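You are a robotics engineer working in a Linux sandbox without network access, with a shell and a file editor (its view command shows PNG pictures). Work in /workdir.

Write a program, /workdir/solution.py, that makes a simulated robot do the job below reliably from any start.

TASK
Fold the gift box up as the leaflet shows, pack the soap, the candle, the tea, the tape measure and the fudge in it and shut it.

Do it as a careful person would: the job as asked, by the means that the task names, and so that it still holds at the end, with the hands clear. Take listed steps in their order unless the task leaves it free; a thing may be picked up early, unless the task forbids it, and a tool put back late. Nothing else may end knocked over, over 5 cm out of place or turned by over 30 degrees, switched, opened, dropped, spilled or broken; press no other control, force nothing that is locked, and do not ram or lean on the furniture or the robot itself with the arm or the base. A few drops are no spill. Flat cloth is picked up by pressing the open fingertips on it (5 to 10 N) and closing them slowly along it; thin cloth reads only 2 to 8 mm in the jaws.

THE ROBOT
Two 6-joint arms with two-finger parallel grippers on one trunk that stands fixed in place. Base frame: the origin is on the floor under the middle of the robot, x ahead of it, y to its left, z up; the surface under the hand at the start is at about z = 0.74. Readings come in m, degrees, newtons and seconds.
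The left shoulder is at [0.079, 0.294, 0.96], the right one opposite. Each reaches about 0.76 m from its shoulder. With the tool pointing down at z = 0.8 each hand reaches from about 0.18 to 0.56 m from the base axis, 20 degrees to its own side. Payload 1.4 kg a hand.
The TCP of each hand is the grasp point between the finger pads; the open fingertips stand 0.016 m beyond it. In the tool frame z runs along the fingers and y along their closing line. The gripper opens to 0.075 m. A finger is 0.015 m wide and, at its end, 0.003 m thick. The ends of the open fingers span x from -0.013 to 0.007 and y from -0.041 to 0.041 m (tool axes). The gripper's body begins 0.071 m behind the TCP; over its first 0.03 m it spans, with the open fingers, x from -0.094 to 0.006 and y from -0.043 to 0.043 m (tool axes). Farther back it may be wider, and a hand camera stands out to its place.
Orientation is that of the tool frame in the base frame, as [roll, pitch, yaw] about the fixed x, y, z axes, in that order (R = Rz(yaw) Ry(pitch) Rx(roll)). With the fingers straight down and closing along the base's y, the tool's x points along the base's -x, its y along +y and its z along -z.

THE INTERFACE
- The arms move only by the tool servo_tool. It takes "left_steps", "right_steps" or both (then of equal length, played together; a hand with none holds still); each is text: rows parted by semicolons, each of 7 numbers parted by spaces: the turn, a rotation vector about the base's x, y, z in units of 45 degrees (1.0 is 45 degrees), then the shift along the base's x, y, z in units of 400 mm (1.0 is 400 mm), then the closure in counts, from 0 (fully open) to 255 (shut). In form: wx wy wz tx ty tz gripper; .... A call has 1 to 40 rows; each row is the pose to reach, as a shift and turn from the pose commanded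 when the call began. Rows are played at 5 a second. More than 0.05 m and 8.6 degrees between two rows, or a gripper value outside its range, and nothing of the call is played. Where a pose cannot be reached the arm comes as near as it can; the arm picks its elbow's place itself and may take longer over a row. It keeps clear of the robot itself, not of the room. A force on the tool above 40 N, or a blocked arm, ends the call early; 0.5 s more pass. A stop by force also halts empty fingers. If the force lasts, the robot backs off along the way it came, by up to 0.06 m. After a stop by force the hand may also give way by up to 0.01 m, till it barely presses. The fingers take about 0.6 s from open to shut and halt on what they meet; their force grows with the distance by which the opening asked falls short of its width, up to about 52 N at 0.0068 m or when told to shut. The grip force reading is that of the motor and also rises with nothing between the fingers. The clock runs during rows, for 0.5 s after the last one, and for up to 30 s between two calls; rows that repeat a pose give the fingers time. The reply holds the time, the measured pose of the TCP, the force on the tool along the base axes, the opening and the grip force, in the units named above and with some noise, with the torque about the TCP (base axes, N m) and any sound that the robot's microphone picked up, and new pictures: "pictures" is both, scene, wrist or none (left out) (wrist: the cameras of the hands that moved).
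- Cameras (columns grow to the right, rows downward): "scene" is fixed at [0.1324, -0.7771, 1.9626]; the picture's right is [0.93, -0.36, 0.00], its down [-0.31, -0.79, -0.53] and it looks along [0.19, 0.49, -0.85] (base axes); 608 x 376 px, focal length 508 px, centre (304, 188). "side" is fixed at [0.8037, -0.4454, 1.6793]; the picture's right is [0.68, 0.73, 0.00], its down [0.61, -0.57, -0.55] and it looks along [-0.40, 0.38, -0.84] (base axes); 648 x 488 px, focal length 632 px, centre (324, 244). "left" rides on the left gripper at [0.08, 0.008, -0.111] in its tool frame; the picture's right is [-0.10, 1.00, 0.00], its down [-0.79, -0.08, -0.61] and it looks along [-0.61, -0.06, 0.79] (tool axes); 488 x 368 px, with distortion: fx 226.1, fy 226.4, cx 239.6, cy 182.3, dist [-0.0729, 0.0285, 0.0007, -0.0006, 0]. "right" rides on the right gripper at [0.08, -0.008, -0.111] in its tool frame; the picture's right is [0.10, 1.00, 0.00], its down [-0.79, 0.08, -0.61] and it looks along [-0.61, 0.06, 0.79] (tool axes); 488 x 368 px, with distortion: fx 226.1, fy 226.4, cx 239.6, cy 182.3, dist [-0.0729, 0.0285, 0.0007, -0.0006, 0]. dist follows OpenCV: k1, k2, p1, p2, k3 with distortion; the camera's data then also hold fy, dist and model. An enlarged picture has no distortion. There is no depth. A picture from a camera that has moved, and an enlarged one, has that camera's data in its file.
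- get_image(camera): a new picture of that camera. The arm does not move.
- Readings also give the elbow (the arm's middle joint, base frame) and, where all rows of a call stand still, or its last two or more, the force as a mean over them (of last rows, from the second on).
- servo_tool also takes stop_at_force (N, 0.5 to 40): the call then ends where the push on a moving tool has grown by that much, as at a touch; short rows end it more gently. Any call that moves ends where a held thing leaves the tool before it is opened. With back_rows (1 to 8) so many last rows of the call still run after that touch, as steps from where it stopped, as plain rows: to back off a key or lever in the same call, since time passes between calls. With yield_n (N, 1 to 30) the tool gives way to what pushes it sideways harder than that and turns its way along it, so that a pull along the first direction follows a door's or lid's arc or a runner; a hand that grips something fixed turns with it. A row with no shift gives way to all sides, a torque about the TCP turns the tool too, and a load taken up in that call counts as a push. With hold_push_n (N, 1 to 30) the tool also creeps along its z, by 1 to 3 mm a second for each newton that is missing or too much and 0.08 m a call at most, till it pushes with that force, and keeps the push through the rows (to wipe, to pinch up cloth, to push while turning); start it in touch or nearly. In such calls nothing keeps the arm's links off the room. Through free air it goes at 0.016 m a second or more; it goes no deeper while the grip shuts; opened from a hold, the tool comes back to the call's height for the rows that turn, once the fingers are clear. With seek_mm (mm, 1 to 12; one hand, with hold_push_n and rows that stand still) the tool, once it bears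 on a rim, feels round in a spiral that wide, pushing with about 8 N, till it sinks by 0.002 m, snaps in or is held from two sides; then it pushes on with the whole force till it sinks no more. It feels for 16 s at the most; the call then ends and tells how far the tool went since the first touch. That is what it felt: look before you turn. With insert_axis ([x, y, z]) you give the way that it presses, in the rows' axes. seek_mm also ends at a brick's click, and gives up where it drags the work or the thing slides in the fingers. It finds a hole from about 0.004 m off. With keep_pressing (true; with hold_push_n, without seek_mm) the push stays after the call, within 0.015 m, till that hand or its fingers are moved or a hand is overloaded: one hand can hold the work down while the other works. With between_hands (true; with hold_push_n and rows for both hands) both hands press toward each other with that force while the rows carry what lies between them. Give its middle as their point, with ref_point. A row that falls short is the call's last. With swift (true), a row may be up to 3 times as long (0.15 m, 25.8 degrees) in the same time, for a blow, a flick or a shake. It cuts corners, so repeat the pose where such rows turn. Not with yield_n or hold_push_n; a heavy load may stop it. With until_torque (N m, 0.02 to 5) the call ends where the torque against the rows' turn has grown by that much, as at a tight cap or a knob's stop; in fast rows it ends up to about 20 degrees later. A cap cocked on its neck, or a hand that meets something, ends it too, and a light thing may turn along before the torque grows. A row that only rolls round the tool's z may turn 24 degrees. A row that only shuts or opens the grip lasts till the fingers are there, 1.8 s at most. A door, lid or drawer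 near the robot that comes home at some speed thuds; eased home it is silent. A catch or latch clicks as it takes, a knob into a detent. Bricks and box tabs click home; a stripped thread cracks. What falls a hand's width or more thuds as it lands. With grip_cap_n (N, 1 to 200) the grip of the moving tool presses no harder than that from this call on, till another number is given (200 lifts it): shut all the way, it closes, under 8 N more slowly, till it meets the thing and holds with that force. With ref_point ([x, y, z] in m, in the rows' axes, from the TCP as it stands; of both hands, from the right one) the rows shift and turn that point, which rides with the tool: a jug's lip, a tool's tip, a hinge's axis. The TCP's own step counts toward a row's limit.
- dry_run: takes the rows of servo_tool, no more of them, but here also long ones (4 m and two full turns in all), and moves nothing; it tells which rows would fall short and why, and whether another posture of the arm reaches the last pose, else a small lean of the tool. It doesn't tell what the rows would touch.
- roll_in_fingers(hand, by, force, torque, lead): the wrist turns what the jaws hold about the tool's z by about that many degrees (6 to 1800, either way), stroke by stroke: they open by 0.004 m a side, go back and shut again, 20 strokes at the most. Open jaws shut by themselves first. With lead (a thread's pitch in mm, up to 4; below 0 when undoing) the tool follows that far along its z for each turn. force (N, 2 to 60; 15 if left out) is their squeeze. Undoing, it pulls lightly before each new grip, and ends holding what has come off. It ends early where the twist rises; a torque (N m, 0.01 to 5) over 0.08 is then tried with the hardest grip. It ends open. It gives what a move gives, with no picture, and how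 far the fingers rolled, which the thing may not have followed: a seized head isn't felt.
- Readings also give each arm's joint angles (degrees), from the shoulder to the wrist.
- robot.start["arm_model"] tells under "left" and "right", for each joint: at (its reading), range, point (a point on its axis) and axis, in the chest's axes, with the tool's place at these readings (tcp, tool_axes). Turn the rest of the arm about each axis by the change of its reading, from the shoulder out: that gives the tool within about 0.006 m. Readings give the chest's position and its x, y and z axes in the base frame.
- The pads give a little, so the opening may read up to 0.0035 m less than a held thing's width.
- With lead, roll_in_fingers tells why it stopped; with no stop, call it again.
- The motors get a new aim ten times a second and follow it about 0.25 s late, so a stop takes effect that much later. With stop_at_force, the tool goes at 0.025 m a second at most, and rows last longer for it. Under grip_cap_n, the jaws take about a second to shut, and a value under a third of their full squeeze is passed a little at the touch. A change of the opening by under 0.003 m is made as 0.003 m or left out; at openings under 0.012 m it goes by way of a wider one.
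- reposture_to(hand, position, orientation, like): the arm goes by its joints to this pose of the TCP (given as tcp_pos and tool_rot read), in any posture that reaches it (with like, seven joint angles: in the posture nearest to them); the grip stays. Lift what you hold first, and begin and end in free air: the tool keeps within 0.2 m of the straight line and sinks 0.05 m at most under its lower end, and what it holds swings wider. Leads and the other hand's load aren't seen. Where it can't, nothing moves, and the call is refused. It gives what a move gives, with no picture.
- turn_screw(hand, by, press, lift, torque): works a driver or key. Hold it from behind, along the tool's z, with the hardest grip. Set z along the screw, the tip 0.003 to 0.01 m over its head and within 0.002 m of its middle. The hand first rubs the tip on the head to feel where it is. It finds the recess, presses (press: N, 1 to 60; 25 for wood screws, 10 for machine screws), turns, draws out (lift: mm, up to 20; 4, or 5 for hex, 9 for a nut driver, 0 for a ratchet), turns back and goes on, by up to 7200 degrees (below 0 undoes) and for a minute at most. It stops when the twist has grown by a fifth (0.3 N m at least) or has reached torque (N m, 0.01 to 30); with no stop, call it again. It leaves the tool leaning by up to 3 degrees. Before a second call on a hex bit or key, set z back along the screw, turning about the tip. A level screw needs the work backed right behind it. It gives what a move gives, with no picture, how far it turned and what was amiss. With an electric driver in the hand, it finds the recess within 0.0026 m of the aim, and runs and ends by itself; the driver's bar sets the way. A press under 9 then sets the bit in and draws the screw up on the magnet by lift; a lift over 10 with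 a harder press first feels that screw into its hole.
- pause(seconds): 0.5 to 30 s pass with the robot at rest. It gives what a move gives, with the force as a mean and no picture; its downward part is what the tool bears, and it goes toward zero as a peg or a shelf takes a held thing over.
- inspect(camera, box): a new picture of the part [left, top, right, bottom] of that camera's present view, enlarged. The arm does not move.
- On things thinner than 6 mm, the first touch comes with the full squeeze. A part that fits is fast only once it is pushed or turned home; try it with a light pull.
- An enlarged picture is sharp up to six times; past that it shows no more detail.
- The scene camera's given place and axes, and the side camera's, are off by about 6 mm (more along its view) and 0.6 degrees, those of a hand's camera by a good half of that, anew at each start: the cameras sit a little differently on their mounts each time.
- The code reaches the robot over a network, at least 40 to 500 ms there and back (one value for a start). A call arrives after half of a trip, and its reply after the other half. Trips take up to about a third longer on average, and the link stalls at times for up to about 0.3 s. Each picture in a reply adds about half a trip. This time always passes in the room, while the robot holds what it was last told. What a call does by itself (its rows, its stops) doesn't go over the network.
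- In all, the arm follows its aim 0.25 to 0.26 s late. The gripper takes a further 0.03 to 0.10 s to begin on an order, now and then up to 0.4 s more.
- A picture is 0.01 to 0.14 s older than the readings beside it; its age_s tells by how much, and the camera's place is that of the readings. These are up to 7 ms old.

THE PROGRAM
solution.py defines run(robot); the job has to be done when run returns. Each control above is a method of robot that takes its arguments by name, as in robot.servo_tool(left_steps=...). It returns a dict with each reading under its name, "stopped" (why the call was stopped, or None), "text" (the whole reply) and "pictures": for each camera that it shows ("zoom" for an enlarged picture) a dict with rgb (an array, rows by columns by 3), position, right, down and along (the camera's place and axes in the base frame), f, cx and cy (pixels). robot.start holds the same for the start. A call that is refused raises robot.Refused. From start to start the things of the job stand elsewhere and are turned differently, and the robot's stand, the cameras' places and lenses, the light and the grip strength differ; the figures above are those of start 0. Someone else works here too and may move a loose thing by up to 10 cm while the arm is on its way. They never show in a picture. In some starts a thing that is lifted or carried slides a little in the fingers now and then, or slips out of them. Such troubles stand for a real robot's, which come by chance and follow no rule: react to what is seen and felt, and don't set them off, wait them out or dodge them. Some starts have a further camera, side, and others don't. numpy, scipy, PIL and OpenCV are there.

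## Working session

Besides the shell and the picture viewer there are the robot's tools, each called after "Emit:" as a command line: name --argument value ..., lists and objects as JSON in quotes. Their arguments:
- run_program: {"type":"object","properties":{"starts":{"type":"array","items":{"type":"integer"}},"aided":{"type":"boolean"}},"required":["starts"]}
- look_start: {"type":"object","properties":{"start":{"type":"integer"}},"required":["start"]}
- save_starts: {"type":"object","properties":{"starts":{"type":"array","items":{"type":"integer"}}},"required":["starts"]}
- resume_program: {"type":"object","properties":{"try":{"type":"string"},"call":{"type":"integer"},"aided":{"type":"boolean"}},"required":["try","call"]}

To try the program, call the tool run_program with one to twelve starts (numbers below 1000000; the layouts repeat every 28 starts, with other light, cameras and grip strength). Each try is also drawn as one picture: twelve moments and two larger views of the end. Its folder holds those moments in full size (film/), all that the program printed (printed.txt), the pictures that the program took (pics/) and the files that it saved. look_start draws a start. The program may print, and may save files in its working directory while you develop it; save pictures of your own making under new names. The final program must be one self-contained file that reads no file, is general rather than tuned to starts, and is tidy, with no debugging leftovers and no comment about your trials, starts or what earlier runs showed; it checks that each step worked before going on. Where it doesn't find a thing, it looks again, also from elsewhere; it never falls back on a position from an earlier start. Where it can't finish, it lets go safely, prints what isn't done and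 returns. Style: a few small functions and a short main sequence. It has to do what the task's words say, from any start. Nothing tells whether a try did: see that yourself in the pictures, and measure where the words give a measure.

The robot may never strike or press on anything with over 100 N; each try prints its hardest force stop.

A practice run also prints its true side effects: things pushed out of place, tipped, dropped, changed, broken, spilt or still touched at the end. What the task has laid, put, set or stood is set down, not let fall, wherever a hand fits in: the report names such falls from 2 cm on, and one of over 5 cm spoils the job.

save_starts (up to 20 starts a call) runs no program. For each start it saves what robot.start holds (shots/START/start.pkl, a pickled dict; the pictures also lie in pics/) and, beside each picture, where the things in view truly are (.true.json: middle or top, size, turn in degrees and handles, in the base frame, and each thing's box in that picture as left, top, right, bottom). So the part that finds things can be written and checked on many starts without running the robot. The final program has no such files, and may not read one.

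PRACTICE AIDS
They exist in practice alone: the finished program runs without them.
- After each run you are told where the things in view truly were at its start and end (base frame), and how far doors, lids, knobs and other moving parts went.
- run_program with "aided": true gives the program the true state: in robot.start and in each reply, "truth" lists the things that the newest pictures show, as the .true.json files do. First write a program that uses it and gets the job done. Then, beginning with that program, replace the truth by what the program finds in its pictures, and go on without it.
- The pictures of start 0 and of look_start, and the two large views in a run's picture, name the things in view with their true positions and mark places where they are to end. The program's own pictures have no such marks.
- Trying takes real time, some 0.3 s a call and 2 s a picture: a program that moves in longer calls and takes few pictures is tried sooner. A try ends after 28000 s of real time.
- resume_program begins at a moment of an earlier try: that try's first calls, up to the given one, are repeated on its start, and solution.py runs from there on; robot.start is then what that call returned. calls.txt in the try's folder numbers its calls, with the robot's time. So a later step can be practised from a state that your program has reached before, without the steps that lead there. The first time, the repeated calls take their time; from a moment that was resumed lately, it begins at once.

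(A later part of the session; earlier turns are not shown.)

View /workdir/runs/077_start1/film.png

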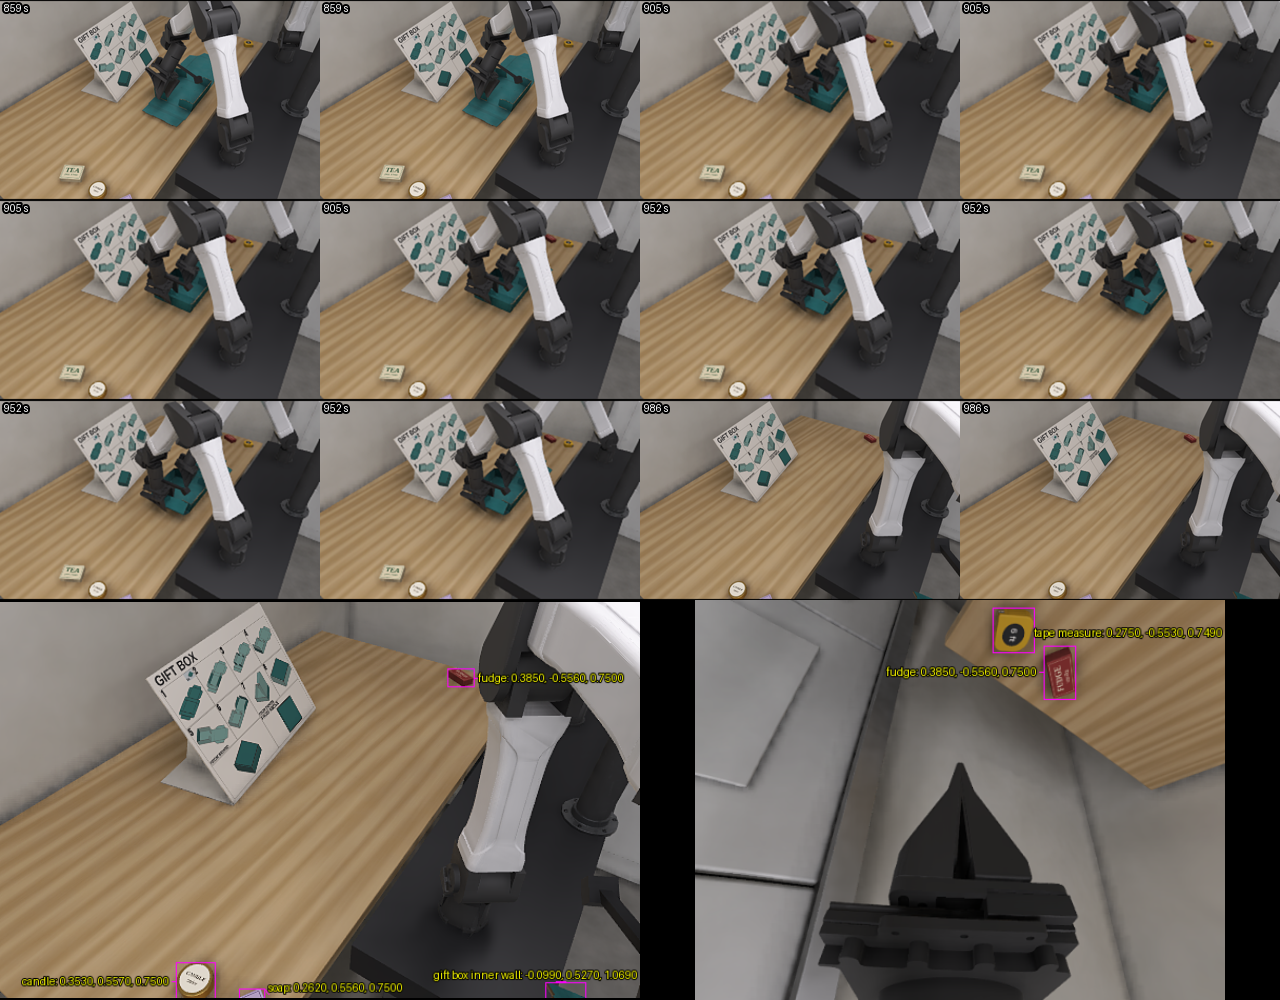

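```bash
cd /workdir; ls; wc -l dev/*.py; cat parts.txt; cat mk.py
```

```text
dev
mk.py
mont.py
old
parts.txt
pics
runs
shots
show.sh
solution.py
start0
tmp
    19 dev/aid.py
    50 dev/box.py
   137 dev/dbg.py
    34 dev/fake.py
   101 dev/find.py
   142 dev/fold.py
    12 dev/job.py
   149 dev/kin.py
    95 dev/lid.py
   146 dev/look.py
    77 dev/model0.py
   174 dev/pack.py
   238 dev/plan.py
   179 dev/rig.py
    54 dev/rig0.py
   206 dev/sight.py
   125 dev/slide.py
    29 dev/things.py
   214 dev/tray.py
    63 dev/view.py
  2244 total
dev/kin.py dev/rig.py dev/box.py dev/things.py dev/view.py dev/sight.py dev/find.py dev/plan.py dev/look.py dev/slide.py dev/fold.py dev/tray.py dev/pack.py dev/lid.py dev/job.py dev/dbg.py tmp/e.py
"""mk.py [RUN:CALL_OR_STAGE[:STAGE_DONE] ...]"""
import sys, glob, base64, pickle, re
parts = open('/workdir/parts.txt').read().split()
src = ''.join(open('/workdir/' + p).read() for p in parts)
res = {}
for a in sys.argv[1:]:
    a = a.split(':')
    f = glob.glob('/workdir/runs/%s*/cp_%s.pkl' % (a[0], a[1]))[0]
    b = open(f, 'rb').read(); n = pickle.loads(b)[0]
    t = [float(l.split()[1]) for l in open(f.rsplit('/', 1)[0] + '/calls.txt') if l.split()[0] == str(n)][0]
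    res[t] = (a[-1], base64.b64encode(b).decode())
    print('resume', f.split('/')[3], 'call', n, 't', t)
open('/workdir/solution.py', 'w').write(src + '\nRESUME = %r\n' % (res,))
```

```bash
cd /workdir; cat dev/tray.py
```

```text
# ---------------------------------------------------------------- ears and front wall: one hand works, one holds the box down


WALL = -.088
BEND.update(RFE=161, LFE=161, RBE=164, LBE=164)
STANDS.update(RFE=84, LFE=84, RBE=86, LBE=86)


def pins(hand, places):
    def way(x, y):
        poses = lambda B: upright(hand, apply(B, [(x, y, CARD), (x, y, .07)]), None, 4, 14)
        return Way(hand, poses, .06, abs(x) * 40, [(x, y, 0)], [14])
    return [way(x, y) for x, y in places]


def pin(job, ways, work, poses, force):
    """Hold the box down with open fingertips, as far from the working hand as need be."""
    q = job.arms[work].solve(poses)

    def worth(way):
        T = way.poses(job.box)[0]
        gap = min(between_arms(job, {work: q, way.hand: job.arms[way.hand].solve(T)}).min(),
                  clear_of_box(T, way.width, apply(poses, hand_points(.05)).reshape(-1, 3)), clear_of_box(poses, .05, apply(T, hand_points(way.width))))
        return min(way.score(job, job.box[None])[0], 12) - 400 * max(0, .05 - gap) - 30 * norm(T[:2, 3] - poses[0, :2, 3]), gap
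    way = max(ways, key=worth)
    T, above = way.poses(job.box)
    note(job, 'pin at %s: %s' % (way.rests, np.round(worth(way), 3)))
    travel(job, way.hand, above, way.width)
    job.move(way.hand, shift(z=.01) @ T, step=.02)
    job.press(way.hand, T, down(force))


def ear_hold(job, name, flip, angles):
    """Poses that hold an ear by its faces from above, its side wall upright."""
    side = PANELS[name][0]
    E = np.array([folded({**job.angles, side: 90, name: angle})[name] for angle in angles])
    return planar(*apply(E, (0, .044, 0))[:, :2].T, np.degrees(np.arctan2(flip * E[:, 1, 1], flip * E[:, 0, 1]))) @ shift(z=.025) @ DOWN


def ear_steps(job, name):
    hand = job.front if name[1] == 'F' else OTHER[job.front]
    ways = []
    for flip in (1, -1) if job.angles[name] < 60 else (1,):
        T = ear_hold(job, name, flip, np.r_[np.linspace(job.angles[name], BEND[name], 4), 90])
        ways.append(Way(hand, np.r_[T, shift(z=.045) @ T[[0, -1]]], .03, 1.5 * (1 - flip), flip=flip))
    places = itertools.product((-.03, 0, .03), (.06, .116, .17, .21) if name[1] == 'F' else (-.045,) if job.angles['FW'] > 10 else (-.06, -.116, -.17))
    return [ways, pins(OTHER[hand], places)]


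def turn_ear(job, name, way):
    hand = way.hand
    T = ear_hold(job, name, way.flip, np.r_[np.arange(job.angles[name], BEND[name], 6), [BEND[name]] * 10, np.linspace(BEND[name], 96, 10)])
    T = job.box @ T
    if not job.arms[OTHER[hand]].push.any():
        rest(job, hand)
        pin(job, ear_steps(job, name)[1], hand, T, 14)
    top = apply(job.box @ folded(job.angles)[name], (0, .044, 0))
    top = 2 * top - apply(job.box @ folded({**job.angles, PANELS[name][0]: 90})[name], (0, .044, 0))
    over = pose((*top[:2], .025), T[0, :3, :3])
    travel(job, hand, shift(z=.05) @ over, .065)
    job.move(hand, over, step=.015)
    job.play(hand, [(between(over, T[0], t), .065 * (1 - t), FREE) for t in (.2, .4, .6, .8, 1, 1, 1, 1, 1, 1)], grip_cap_n=20)
    note(job, 'holds %s flip %d' % (name, way.flip))
    job.play(hand, [(P, 0, FREE) for P in T[:-10]]); note(job, 'top')
    job.play(hand, [(P, 0, FREE) for P in T[-10:]])
    job.angles[name] = 88
    back_off(job, hand, .035)


def fold_ear(job, name, then=None):
    for _ in range(4):
        if job.angles[name] > STANDS[name]:
            return
        way = arrange(job, lambda: ear_steps(job, name), lambda: ear_steps(job, then) if then else [])[0]
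        with attempt(job, way.hand, [name]):
            turn_ear(job, name, way)
    raise Trouble('the ear %s does not stay in' % name)


def fold_ears(job):
    for first, second in (('RFE', 'LFE'), ('RBE', 'LBE')):
        fold_ear(job, first, second)
        fold_ear(job, second)
        for hand in SIDE:
            rest(job, hand)


def begun(job):
    return job.angles['FW'] > 30 or tilt(job, 'IW') > 45


class Front(Straddle):
    """The hand across the front wall, which rises together with the inner wall as one long flap."""

    REACH = WIDTH['FW'] + WIDTH['WT'] + WIDTH['IW']

    def __init__(self, job, flip, slant):
        super().__init__(job, 'FW', 0, flip, slant)
        self.wall, self.fold = (job.angles['FW'], min(tilt(job, 'IW'), 130)) if begun(job) else (48, 10)

    def by_outer(self, B, outer, lean, opening, force=(0, 0, 0)):
        return self.jaws(B, outer - opening * unit(lean), lean, opening, (outer, force))

    def lifting(self, B):
        """The outer finger slips under the flap's edge and carries it up."""
        rows = [self.by_outer(B, vec(0, self.REACH + .014, z), -35, .05) for z in (.06, .04, .025, .012, .006, .002)]
        rows += [self.by_outer(B, vec(0, self.REACH + y, 0), -35, .05, (0, -2, -3)) for y in np.arange(.014, -.009, -.0025)]
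        for angle in np.arange(2, 89, 3.5):
            radius, lean, opening, thrust = (np.interp(angle, (0, 40, 88), v) for v in ((.096, .086, .084), (-35, -30, -15), (.05, .04, .03), (4, 2, 0)))
            rows.append(self.by_outer(B, radius * unit(angle), lean, opening, 3 * min(1, angle / 12) * unit(angle + 90) - thrust * unit(angle)))
        return rows + rows[-1:] * 2 + [self.by_outer(B, radius * unit(angle), -15, .03) for radius, angle in ((.09, 70), (.1, 55), (.12, 50), (.14, 50))]

    def wiping(self, B, wall, fold, press, inward):
        """The inner finger wipes the inner wall down, while the outer one backs the front wall."""
        out, along = unit(wall - 90), np.interp(fold, (110, 150), (.037, .043))
        inner = WIDTH['FW'] * unit(wall) + WIDTH['WT'] * unit(wall + fold / 2) + along * unit(wall + fold) + CARD / 2 * unit(wall + fold - 90)
        inner = inner + vec(0, np.interp(fold, (70, 110), (.003, 0)), 0)
        lean = np.interp(fold, (90, 150), (-20, -5))
        opening = .055 if fold < 75 or wall < 78 else (np.interp(fold, (75, 105), (.012, CARD / 2)) - inner @ out) / (unit(lean) @ out)
        wipe = press * (unit(wall + 90 + fold) + np.interp(fold, (110, 125), (0, .6)) * unit(wall + fold))
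        return self.jaws(B, inner, lean, opening, (inner, wipe), (inner + opening * unit(lean), -inward * out))

    def rolling(self, B):
        """Midway the front wall has to lean out, or it stands between the sides and these keep the ears too high."""
        keys = [(90, 22, 8, 0), (90, 44, 8, 0), (88, 62, 8, -1), (80, 80, 8, -4), (75, 98, 9, -5), (75, 108, 10, -4),
                (78, 120, 10, 0), (82, 132, 8, 3), (84, 142, 8, 6), (86, 152, 8, 9), (87, 160, 7, 10)]
        keys = [key for key in keys if key[1] > min(self.fold, 107)]
        if self.fold < 75:
            keys = [(wall, self.fold, press, 0) for wall, press in zip(np.linspace(self.wall - 18, 90, 4), (0, 0, 2, 3))] + keys
            rows = [self.wiping(B, *keys[0])]
        else:
            low = max(12, self.wall - 12)
            pushes = [(low, beyond, 0) for beyond in np.linspace(.035, .005, 5)] + list(np.linspace((low, 0, 2), (72, 0, 6), 12))
            rows = [self.by_outer(B, .032 * unit(wall) + CARD / 2 * unit(wall - 90) + (0, beyond, 0), -30, WIDE, force * unit(wall + 90)) for wall, beyond, force in pushes]
            keys = [(74, self.fold - 8, 0, 0)] + keys
        rows = [(shift(z=z) @ rows[0][0], *rows[0][1:]) for z in (.06, .04, .02)] + rows
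        return rows + [self.wiping(B, *key) for a, b in zip(keys, keys[1:]) for key in np.linspace(a, b, 5)[1:]]

    def seating(self, B, downward):
        T, _, push = self.by_outer(B, vec(0, CARD / 2, .009), 0, .011, (0, -4, -downward))
        return [(T, 0, push)] * 6


def front_steps(job):
    ways = []
    for flip, slant in itertools.product((1, -1), (-15, 0, 15)):
        front = Front(job, flip, slant)
        rows = front.rolling(np.eye(4))[::-1] + ([] if begun(job) else front.lifting(np.eye(4)))
        keys = [row[0] for row in rows[::6]]
        ways.append(Way(job.front, np.array(keys), .05, abs(slant) * .2, [(0, -.085, 0), (0, -.21, 0)], [8], front=front))
    holds = []
    for yaw, slant in itertools.product((0, 90, 180, 270), (-15, 0, 15)):
        T = shift(0, .035, CARD) @ spin('y', slant) @ spin('x', -26) @ spin('z', yaw) @ DOWN
        holds.append(Way(OTHER[job.front], np.array([T, shift(z=.07) @ T]), 0, abs(slant) * .1, [(0, .035, 0)], [18]))
    return [ways, holds]


def roll_front(job, way):
    hand, other = way.hand, job.arms[OTHER[way.hand]]
    lifting, rolling = way.front.lifting(job.box), way.front.rolling(job.box)
    rest(job, hand)
    pin(job, front_steps(job)[1], hand, np.array([row[0] for row in lifting + rolling]), 18)
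    NN = 24 if begun(job) else 36
    pinned = (other.goal, other.width, other.push)
    if not begun(job):
        travel(job, hand, lifting[0][0], lifting[0][1], height=.06)
        job.play(hand, lifting[:-6]); note(job, 'lifted')
        job.play(hand, lifting[-6:]); note(job, 'let go')
    travel(job, hand, rolling[0][0], rolling[0][1], height=.08)
    job.play(hand, rolling[:-NN], grip_cap_n=14); note(job, 'rolled')
    parts = [(rolling[k:][:4] + [rolling[k + 3]], 14) for k in range(-NN, 0, 4)]
    for rows, cap in parts + [(way.front.seating(job.box, downward), cap) for downward, cap in ((0, 30), (0, 200), (10, 200), (20, 10))]:
        with contextlib.suppress(Slipped):
            job.play_together({hand: rows, other.hand: [pinned] * len(rows)}, grip_cap_n=cap)
        note(job, 'rolling')
    job.angles.update(tilted('IW', 170), FW=88, RS=88, LS=88, RFE=90, LFE=90)
    back_off(job, hand, .03)
    back_off(job, other.hand)


def wall_presses(job):
    ways = []
    for hand, yaw, slant in itertools.product(SIDE, (90, 270), (-10, 0, 10)):
        T = shift(0, WALL + .001, .052) @ spin('y', slant) @ spin('z', yaw) @ DOWN
        ways.append(Way(hand, np.array([T, shift(z=.03) @ T]), 0, abs(slant) * .2, [(0, WALL, 0)], [22]))
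    return ways


def seat_front(job, way):
    T, above = way.poses(job.box)
    rest(job, OTHER[way.hand])
    travel(job, way.hand, above, 0, height=.08)
    job.move(way.hand, shift(z=.012) @ T, step=.01)
    job.settle(way.hand)
    job.press(way.hand, T, down(26)); note(job, 'seated')
    back_off(job, way.hand)


def lock_front(job):
    for _ in range(4):
        if not begun(job):
            fold_panel(job, 'IW')
        way = arrange(job, lambda: front_steps(job))[0]
        with attempt(job, way.hand, ['FW', 'IW']):
            roll_front(job, way)
        if tilt(job, 'IW') > 155:
            way, = arrange(job, lambda: [wall_presses(job)])
            with attempt(job, way.hand, ['IW']):
                seat_front(job, way)
        if tilt(job, 'IW') > 172:
            return
    raise Trouble('the inner wall does not click in')
```

```bash
cd /workdir; cat dev/kin.py dev/rig.py dev/box.py dev/things.py
```

```text
import contextlib
import copy
import itertools
import re

import cv2
import numpy as np
from scipy.ndimage import generate_binary_structure, map_coordinates, minimum_filter
from scipy.spatial.transform import Rotation

# ---------------------------------------------------------------- poses (all of these take arrays of them)


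def rot(axis, angle):
    c, s = np.cos(angle), np.sin(angle)
    k, i, j = {'x': (0, 1, 2), 'y': (1, 2, 0), 'z': (2, 0, 1)}[axis]
    R = np.zeros(np.shape(angle) + (3, 3))
    R[..., k, k], R[..., i, i], R[..., j, j], R[..., j, i], R[..., i, j] = 1, c, c, s, -s
    return R


def pose(p=(0, 0, 0), R=np.eye(3)):
    T = np.zeros(np.broadcast_shapes(np.shape(p)[:-1], np.shape(R)[:-2]) + (4, 4))
    T[..., :3, :3], T[..., :3, 3], T[..., 3, 3] = R, p, 1
    return T


def vec(*parts):
    return np.stack(np.broadcast_arrays(*parts), -1).astype(float)


def shift(x=0., y=0., z=0.):
    return pose(vec(x, y, z))


def spin(axis, degrees):
    return pose(R=rot(axis, np.radians(degrees)))


def planar(x, y, degrees):
    return shift(x, y) @ spin('z', degrees)


def heading(T):
    return np.degrees(np.arctan2(T[..., 1, 0], T[..., 0, 0]))


def wrap(degrees, period=360):
    return (degrees + period / 2) % period - period / 2


def inv(T):
    R = np.swapaxes(T[..., :3, :3], -1, -2)
    return pose(-(R @ T[..., :3, 3:])[..., 0], R)


def apply(T, P):
    P = np.asarray(P, float)
    if P.ndim == 1:
        return T[..., :3, :3] @ P + T[..., :3, 3]
    return P @ np.swapaxes(T[..., :3, :3], -1, -2) + T[..., None, :3, 3]


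def norm(v):
    return np.linalg.norm(v, axis=-1)


def rotvec(R):
    return Rotation.from_matrix(R).as_rotvec()


def twist(x):
    return pose(x[..., :3], Rotation.from_rotvec(x[..., 3:]).as_matrix())


def between(A, B, t):
    turn = Rotation.from_rotvec(t * rotvec(B[:3, :3] @ A[:3, :3].T)).as_matrix()
    return pose(A[:3, 3] + t * (B[:3, 3] - A[:3, 3]), turn @ A[:3, :3])


def apart(A, B):
    return np.array([norm(A[:3, 3] - B[:3, 3]), norm(rotvec(B[:3, :3] @ A[:3, :3].T))])


# ---------------------------------------------------------------- the arms' geometry

SIDE = {'left': 1, 'right': -1}
OTHER = {'left': 'right', 'right': 'left'}
SHOULDER = {hand: np.array([.06, .3 * side, .96]) for hand, side in SIDE.items()}
LINKS = [('z', None), ('y', (.02, 0, 0)), ('y', (0, 0, .264)), ('y', (.245, 0, .06)), ('x', (0, 0, -.074)), ('z', (0, 0, 0))]
LIMITS = np.radians([[-148, -88, -88, -178, -88, -118], [148, 118, 85, -2, 88, 118]])
DOWN = spin('y', 180)
FLANGE = shift(-.044, 0, -.1663) @ DOWN
TIP = shift(.001, 0, .015)
MASSES = [(1, (0, 0, .13), 1.47), (2, (.12, 0, .054), .98), (3, (0, 0, -.054), .47), (4, (0, 0, -.01), .4), (5, (0, 0, -.07), .6)]


def joints(hand, reading):
    q, s = reading[hand + '_joint angles'], SIDE[hand]
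    return np.radians([-s * q[0], q[1], q[3] - 90, q[4] - 90, s * (q[5] - 90), s * q[6]])


def frames(hand, q):
    T, out = np.eye(4), []
    for i, (axis, offset) in enumerate(LINKS):
        T = T @ pose(offset or SHOULDER[hand], rot(axis, q[..., i]))
        out.append(T)
    return out


def fk(hand, q):
    return frames(hand, q)[-1] @ FLANGE


def jacobian(hand, q):
    """How the fingertips shift and turn with each joint."""
    F = frames(hand, q)
    tip = (F[-1] @ FLANGE @ TIP)[..., :3, 3]
    axes = [T[..., :3, 'xyz'.index(link[0])] for T, link in zip(F, LINKS)]
    return np.stack([np.concatenate([np.cross(a, tip - T[..., :3, 3]), a], -1) for a, T in zip(axes, F)], -1)


def ik(hand, T):
    """Joint angles for tool poses; where the arm is too short, it is stretched out."""
    W = T @ inv(FLANGE)
    x, y, z = np.moveaxis(W[..., :3, 3] - SHOULDER[hand], -1, 0)
    swing = np.arctan2(y, x)
    M = rot('z', -swing) @ W[..., :3, :3]
    pitch = np.arctan2(M[..., 0, 2], M[..., 2, 2])
    r, h = np.hypot(x, y) - .02 + .074 * np.sin(pitch), z + .074 * np.cos(pitch)
    upper, lower, d = .264, np.hypot(.245, .06), np.hypot(r, h)
    lift = np.pi / 2 - np.arctan2(h, r) - np.arccos(np.clip((upper ** 2 + d ** 2 - lower ** 2) / (2 * upper * d), -1, 1))
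    fore = np.arctan2(.06, .245) - np.arctan2(h - upper * np.cos(lift), r - upper * np.sin(lift))
    return vec(swing, lift, fore - lift, pitch - fore, -np.arcsin(np.clip(M[..., 1, 2], -1, 1)), np.arctan2(M[..., 1, 0], M[..., 1, 1]))


def leeway(q):
    """How far (degrees) joint angles lie inside the arm's range, a straight elbow being its end."""
    return np.degrees(np.minimum(np.minimum(q - LIMITS[0], LIMITS[1] - q).min(-1), (q[..., 2] + 1.2) / 2))


def gravity_torque(hand, q):
    F, tau = frames(hand, q), np.zeros(6)
    for i, centre, mass in MASSES:
        p = apply(F[i], centre)
        for j in range(1, i + 1):
            a, d = F[j][:3, 'xyz'.index(LINKS[j][0])], p - F[j][:3, 3]
            tau[j] += 9.81 * mass * (a[1] * d[0] - a[0] * d[1])
    return tau


# ---------------------------------------------------------------- moving the soft arms

STIFFNESS = np.array([80., 80, 80, 10, 10, 10])
PLAY = np.radians([.15, .06, 0, .05, .11, .15])
SAG = np.radians([0, .06, .05, .7, 1., 0])
DROOP = np.radians([0, .1, .25, 0, 0, 0])
FREE = np.zeros(6)
WIDE = .075


class Trouble(Exception):
    """A step did not go as it should."""


class Slipped(Trouble):
    """What lay between the jaws has left them."""


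def down(force):
    return np.array([0, 0, -force, 0, 0, 0.])


def wrench(T, *forces):
    """Forces, as pairs of point and force, summed up about the fingertips."""
    return sum(np.r_[f, np.cross(p - T[:3, 3], f)] for p, f in forces)


def giving(hand, q, push):
    """How far the joints give under a push, and what part that is of the most that the robot lets them trail."""
    J = jacobian(hand, q)
    give = push @ J / STIFFNESS
    lag = (J @ give[..., None])[..., 0]
    return give, np.maximum(norm(lag[..., :3]) / .108, norm(lag[..., 3:]) / .31)


class Arm:
    """One arm. Poses are those of the fingertips, in a frame whose z = 0 is the table top."""

    def __init__(self, hand, reading):
        self.hand, self.width = hand, WIDE
        self.stand, self.offset = shift(z=-.74), np.zeros(6)
        self.q = joints(hand, reading)
        self.restart()

    def restart(self):
        self.aim, self.sent = self.q.copy(), fk(self.hand, self.q)
        self.way = self.lead = self.push = self.trim = FREE
        self.goal = self.tip()

    def place(self, q):
        return self.stand @ fk(self.hand, q + self.offset) @ TIP

    def solve(self, T):
        return ik(self.hand, inv(self.stand) @ T @ inv(TIP)) - self.offset

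    def correct(self, stand, offset):
        q, self.stand, self.offset = self.solve(self.goal), stand, offset
        self.goal = self.place(q)

    def bent(self):
        return self.q - PLAY * self.way + SAG * (gravity_torque(self.hand, self.q) - self.push @ jacobian(self.hand, self.q))

    def pressing(self, T, push):
        """Pushes that build up to the one given: the fingertips first sink straight in, so that they do not skid."""
        J = jacobian(self.hand, self.solve(T))
        sinking = np.linalg.solve(J / STIFFNESS @ J.T + 1e-7 * np.eye(6), down(.007))
        return [sinking / 2, sinking, *np.linspace(sinking, push, 5), push]

    def tip(self):
        return self.place(self.bent())

    def command(self, T, push):
        """The pose to ask for, so that the joints, which trail and give, get to T and push so hard there."""
        q = self.solve(T)
        weight = gravity_torque(self.hand, q)
        q = q - SAG * weight + self.trim
        moves = abs(q - self.aim) > .001
        friction = np.radians([.26, .15 + .13 * abs(weight[1]), .95, .75, .62, .48])
        self.way = np.where(moves, np.sign(q - self.aim), self.way)
        self.lead = self.lead + np.clip(self.way - self.lead, *(np.array([-1, 1]) * (.7 if push.any() else 2)))
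        self.aim, self.goal, self.push = np.where(moves, q, self.aim), T, push
        give, strain = giving(self.hand, self.aim, push)
        return fk(self.hand, np.clip(self.aim + self.lead * (friction + PLAY) - DROOP + give / max(1, strain), *LIMITS))

    def row(self, T, width):
        step = np.r_[rotvec(T[:3, :3] @ self.sent[:3, :3].T) / (np.pi / 4), (T - self.sent)[:3, 3] / .4]
        return ' '.join('%.5f' % v for v in step) + ' %d' % round(255 * np.clip(1 - width / WIDE, 0, 1))


class Rig:
    def __init__(self, robot):
        self.robot, self.now = robot, robot.start
        self.arms = {hand: Arm(hand, self.now) for hand in SIDE}

    def take(self, reading):
        self.now = reading
        for hand, arm in self.arms.items():
            arm.q = joints(hand, reading)

    def wait(self, seconds):
        self.take(self.robot.pause(seconds=seconds))

    def opening(self, hand):
        return self.now[hand + '_grip_width']

    def force(self, hand):
        return np.array(self.now[hand + '_wrist_force'])

    def play(self, hand, path, **options):
        self.play_together({hand: path}, **options)

    def play_together(self, paths, **options):
        """One row for each (pose, opening, push) of the paths; rows that are too long are split."""
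        arms = [self.arms[hand] for hand in paths]
        rows, last = [], [arm.sent for arm in arms]
        for steps in zip(*paths.values()):
            asked = [arm.command(T, push) for arm, (T, _, push) in zip(arms, steps)]
            n = 1 + int(np.max([apart(A, B) / (.048, .145) for A, B in zip(last, asked)]))
            rows += [[(between(A, B, (k + 1) / n), step[1]) for A, B, step in zip(last, asked, steps)] for k in range(n)]
            last = asked
        for k in range(0, len(rows), 40):
            self.send(dict(zip(arms, zip(*rows[k:k + 40]))), options if k + 40 >= len(rows) else {})

    def send(self, rows, options):
        steps = {arm.hand + '_steps': '; '.join(arm.row(*row) for row in rows[arm]) for arm in rows}
        self.take(self.robot.servo_tool(**steps, **options))
        short = re.search(r'as far as the arm can: row (\d+)', self.now['text'])
        for arm, own in rows.items():
            arm.sent, arm.width = own[int(short[1]) - 1 if short else -1]
        if 'now the measured one' in self.now['text']:
            for arm in self.arms.values():
                arm.restart()
        if self.now['stopped'] or short and int(short[1]) < len(own):
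            raise (Slipped if 'left the tool' in self.now['text'] else Trouble)(self.now['stopped'] or 'a move fell short')

    def line(self, hand, *stops, step=.03, width=None, push=FREE, hold=0):
        """The path that leads straight from one pose to the next."""
        arm, path = self.arms[hand], []
        for A, B in zip((arm.goal,) + stops, stops):
            n = 1 + int((apart(A, B) / (step, min(.12, step * 12))).max())
            path += [(between(A, B, (k + 1) / n), arm.width if width is None else width, push) for k in range(n)]
        return path + path[-1:] * hold

    def move(self, hand, *stops, **how):
        self.play(hand, self.line(hand, *stops, **how))

    def settle(self, hand):
        """In free air, take out what the joints still lack of the goal."""
        arm = self.arms[hand]
        for _ in range(2):
            if (apart(arm.tip(), arm.goal) < (.0012, .012)).all():
                break
            lack = arm.solve(arm.goal) - arm.bent()
            arm.trim = arm.trim + np.where(abs(lack) > .0015, np.clip(lack, -.02, .02), 0)
            self.play(hand, [(arm.goal, arm.width, FREE)] * 2)

    def press(self, hand, T, push):
        """Set the fingertips down from just above a pose, and push there."""
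        arm = self.arms[hand]
        self.play(hand, self.line(hand, T, step=.004) + [(T, arm.width, p) for p in arm.pressing(T, push)])

    def plant(self, hand, T, push):
        """Press on a spot. If the fingertips come down beside it, lift them and allow for that."""
        arm = self.arms[hand]
        self.press(hand, T, push)
        for _ in range(2):
            miss = (T - arm.tip())[:2, 3]
            if norm(miss) > .0045:
                log('  skid', I_(miss * 1000))
                self.play(hand, [(T, arm.width, p) for p in arm.pressing(T, push)[::-2]] + [(shift(z=.009) @ T, arm.width, FREE)])
                arm.trim = arm.trim + arm.solve(shift(*.8 * miss) @ T) - arm.solve(T)
                self.grip(hand, arm.width, 2)
                self.press(hand, T, push)

    def grip(self, hand, width, rows=3, **options):
        arm = self.arms[hand]
        self.play(hand, [(arm.goal, width, arm.push)] * rows, **options)


# ---------------------------------------------------------------- the box


def mirrored(points):
    return [(-x, y) for x, y in points[::-1]]


def both(*points):
    return list(points) + mirrored(points)


# The flat blank in mm, x to the box's right and y toward the lid: parent, hinge, outward heading, outline.
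PANELS = {
    'base': (None, (0, 0), 90, both((86.5, -91.7), (86.5, 91.6))),
    'FW': ('base', (0, -91.7), -90, both((88, -140.5), (88, -91.7))),
    'WT': ('FW', (0, -140.5), -90, both((85, -147.4), (87, -140.5))),
    'IW': ('WT', (0, -147.4), -90, both((32, -196), (33, -199), (64, -199), (65, -196), (81, -196), (84.5, -147.4))),
    'BW': ('base', (0, 91.6), 90, both((88, 91.6), (88, 140.7))),
    'LID': ('BW', (0, 140.7), 90, both((82, 140.7), (82, 313.6))),
    'LF': ('LID', (0, 313.6), 90, both((78, 313.6), (66, 354))),
    'RS': ('base', (86.5, 0), 0, [(86.5, -90), (135.6, -90), (135.6, 90), (86.5, 90)]),
    'RFE': ('RS', (112, -88), -90, [(90, -150), (124, -150), (134, -130), (134, -88), (90, -88)]),
    'RBE': ('RS', (112, 88), 90, [(90, 88), (134, 88), (134, 125), (124, 146), (90, 146)]),
    'RLW': ('LID', (82, 242), 0, [(82, 147), (96, 152), (110, 168), (122, 192), (122, 292), (82, 308)]),
}
PANELS.update({'L' + name[1:]: (parent.replace('RS', 'LS'), (-x, y), 180 - way, mirrored(shape))
               for name, (parent, (x, y), way, shape) in PANELS.items() if name[0] == 'R'})
CARD = .003
HINGES = {name: planar(x / 1000, y / 1000, way - 90) @ shift(z=CARD / 2) for name, (_, (x, y), way, _) in PANELS.items()}
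SHAPES = {name: apply(inv(HINGES[name]), vec(*np.transpose(p[3]) / 1000, CARD / 2)) for name, p in PANELS.items()}
WIDTH = dict({name: shape[:, 1].max() for name, shape in SHAPES.items()}, IW=.0486)
BALANCE = (0, .062, 0)
CREASE = .29


def folded(angles):
    """Each panel's frame in the box's: on its crease, x along that, y out along the panel, z to its inside."""
    out = {'base': HINGES['base']}
    for name, (parent, *_) in list(PANELS.items())[1:]:
        out[name] = out[parent] @ inv(HINGES[parent]) @ HINGES[name] @ spin('x', angles[name])
    return out


def rim(angles, step=.02, without=()):
    """Points along the edges of all panels."""
    return np.vstack([apply(T, np.linspace(a, b, 1 + int(norm(b - a) / step), endpoint=False))
                      for name, T in folded(angles).items() if name not in without
                      for a, b in zip(SHAPES[name], np.roll(SHAPES[name], -1, 0))])


# ---------------------------------------------------------------- the things to pack

HEIGHT = .02


class Thing:
    """Size, corner radii, turn of symmetry, the top's colour against the wood's, grip force, and the place in the box with the hand's lean there."""

    def __init__(self, length, width, corners, alike, colour, squeeze, slot, border=0., bright=0.):
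        self.length, self.width, self.corners, self.alike = length, width, np.broadcast_to(corners, 4), alike
        self.colour, self.squeeze, self.slot, self.border, self.bright = colour, squeeze, slot, border, bright
        self.radius = norm(self.outline()).max()

    def outline(self, grown=0., z=0.):
        """Evenly spaced points round the thing, so far outside it."""
        arcs = [shift(x * (self.length / 2 - r), y * (self.width / 2 - r)) @ spin('z', 90 * k + np.arange(0, 91, 30)) @ shift(r)
                for k, ((x, y), r) in enumerate(zip(((1, 1), (-1, 1), (-1, -1), (1, -1)), self.corners))]
        P = np.concatenate(arcs + arcs[:1])[:17, :2, 3]
        run = np.r_[0, np.cumsum(norm(np.diff(P, axis=0)))]
        return vec(*(np.interp(np.linspace(0, run[-1], 32, endpoint=False), run, c) * (1 + 2 * grown / size) for c, size in zip(P.T, (self.length, self.width))), z)


THINGS = {'tape measure': Thing(.05, .048, (.02, .01, .004, .012), 90, (.04, -.85, .1, .5), 14, (.048, .003, 0, 0)),
          'candle': Thing(.054, .054, .027, 15, (-.15, .26, .09, .075), 14, (.007, .051, 90, 0), border=.004, bright=.95),
          'fudge': Thing(.072, .036, .001, 180, (.7, .22, .45, .25), 6, (.036, -.051, 0, -7)),
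          'tea': Thing(.066, .048, .001, 180, (-.15, .14, .085, .07), 10, (-.04, -.045, 0, -7), bright=.85),
          'soap': Thing(.07, .045, .001, 180, (-.04, .55, .13, .18), 12, (-.049, .02, 90, 7), bright=.6)}
```

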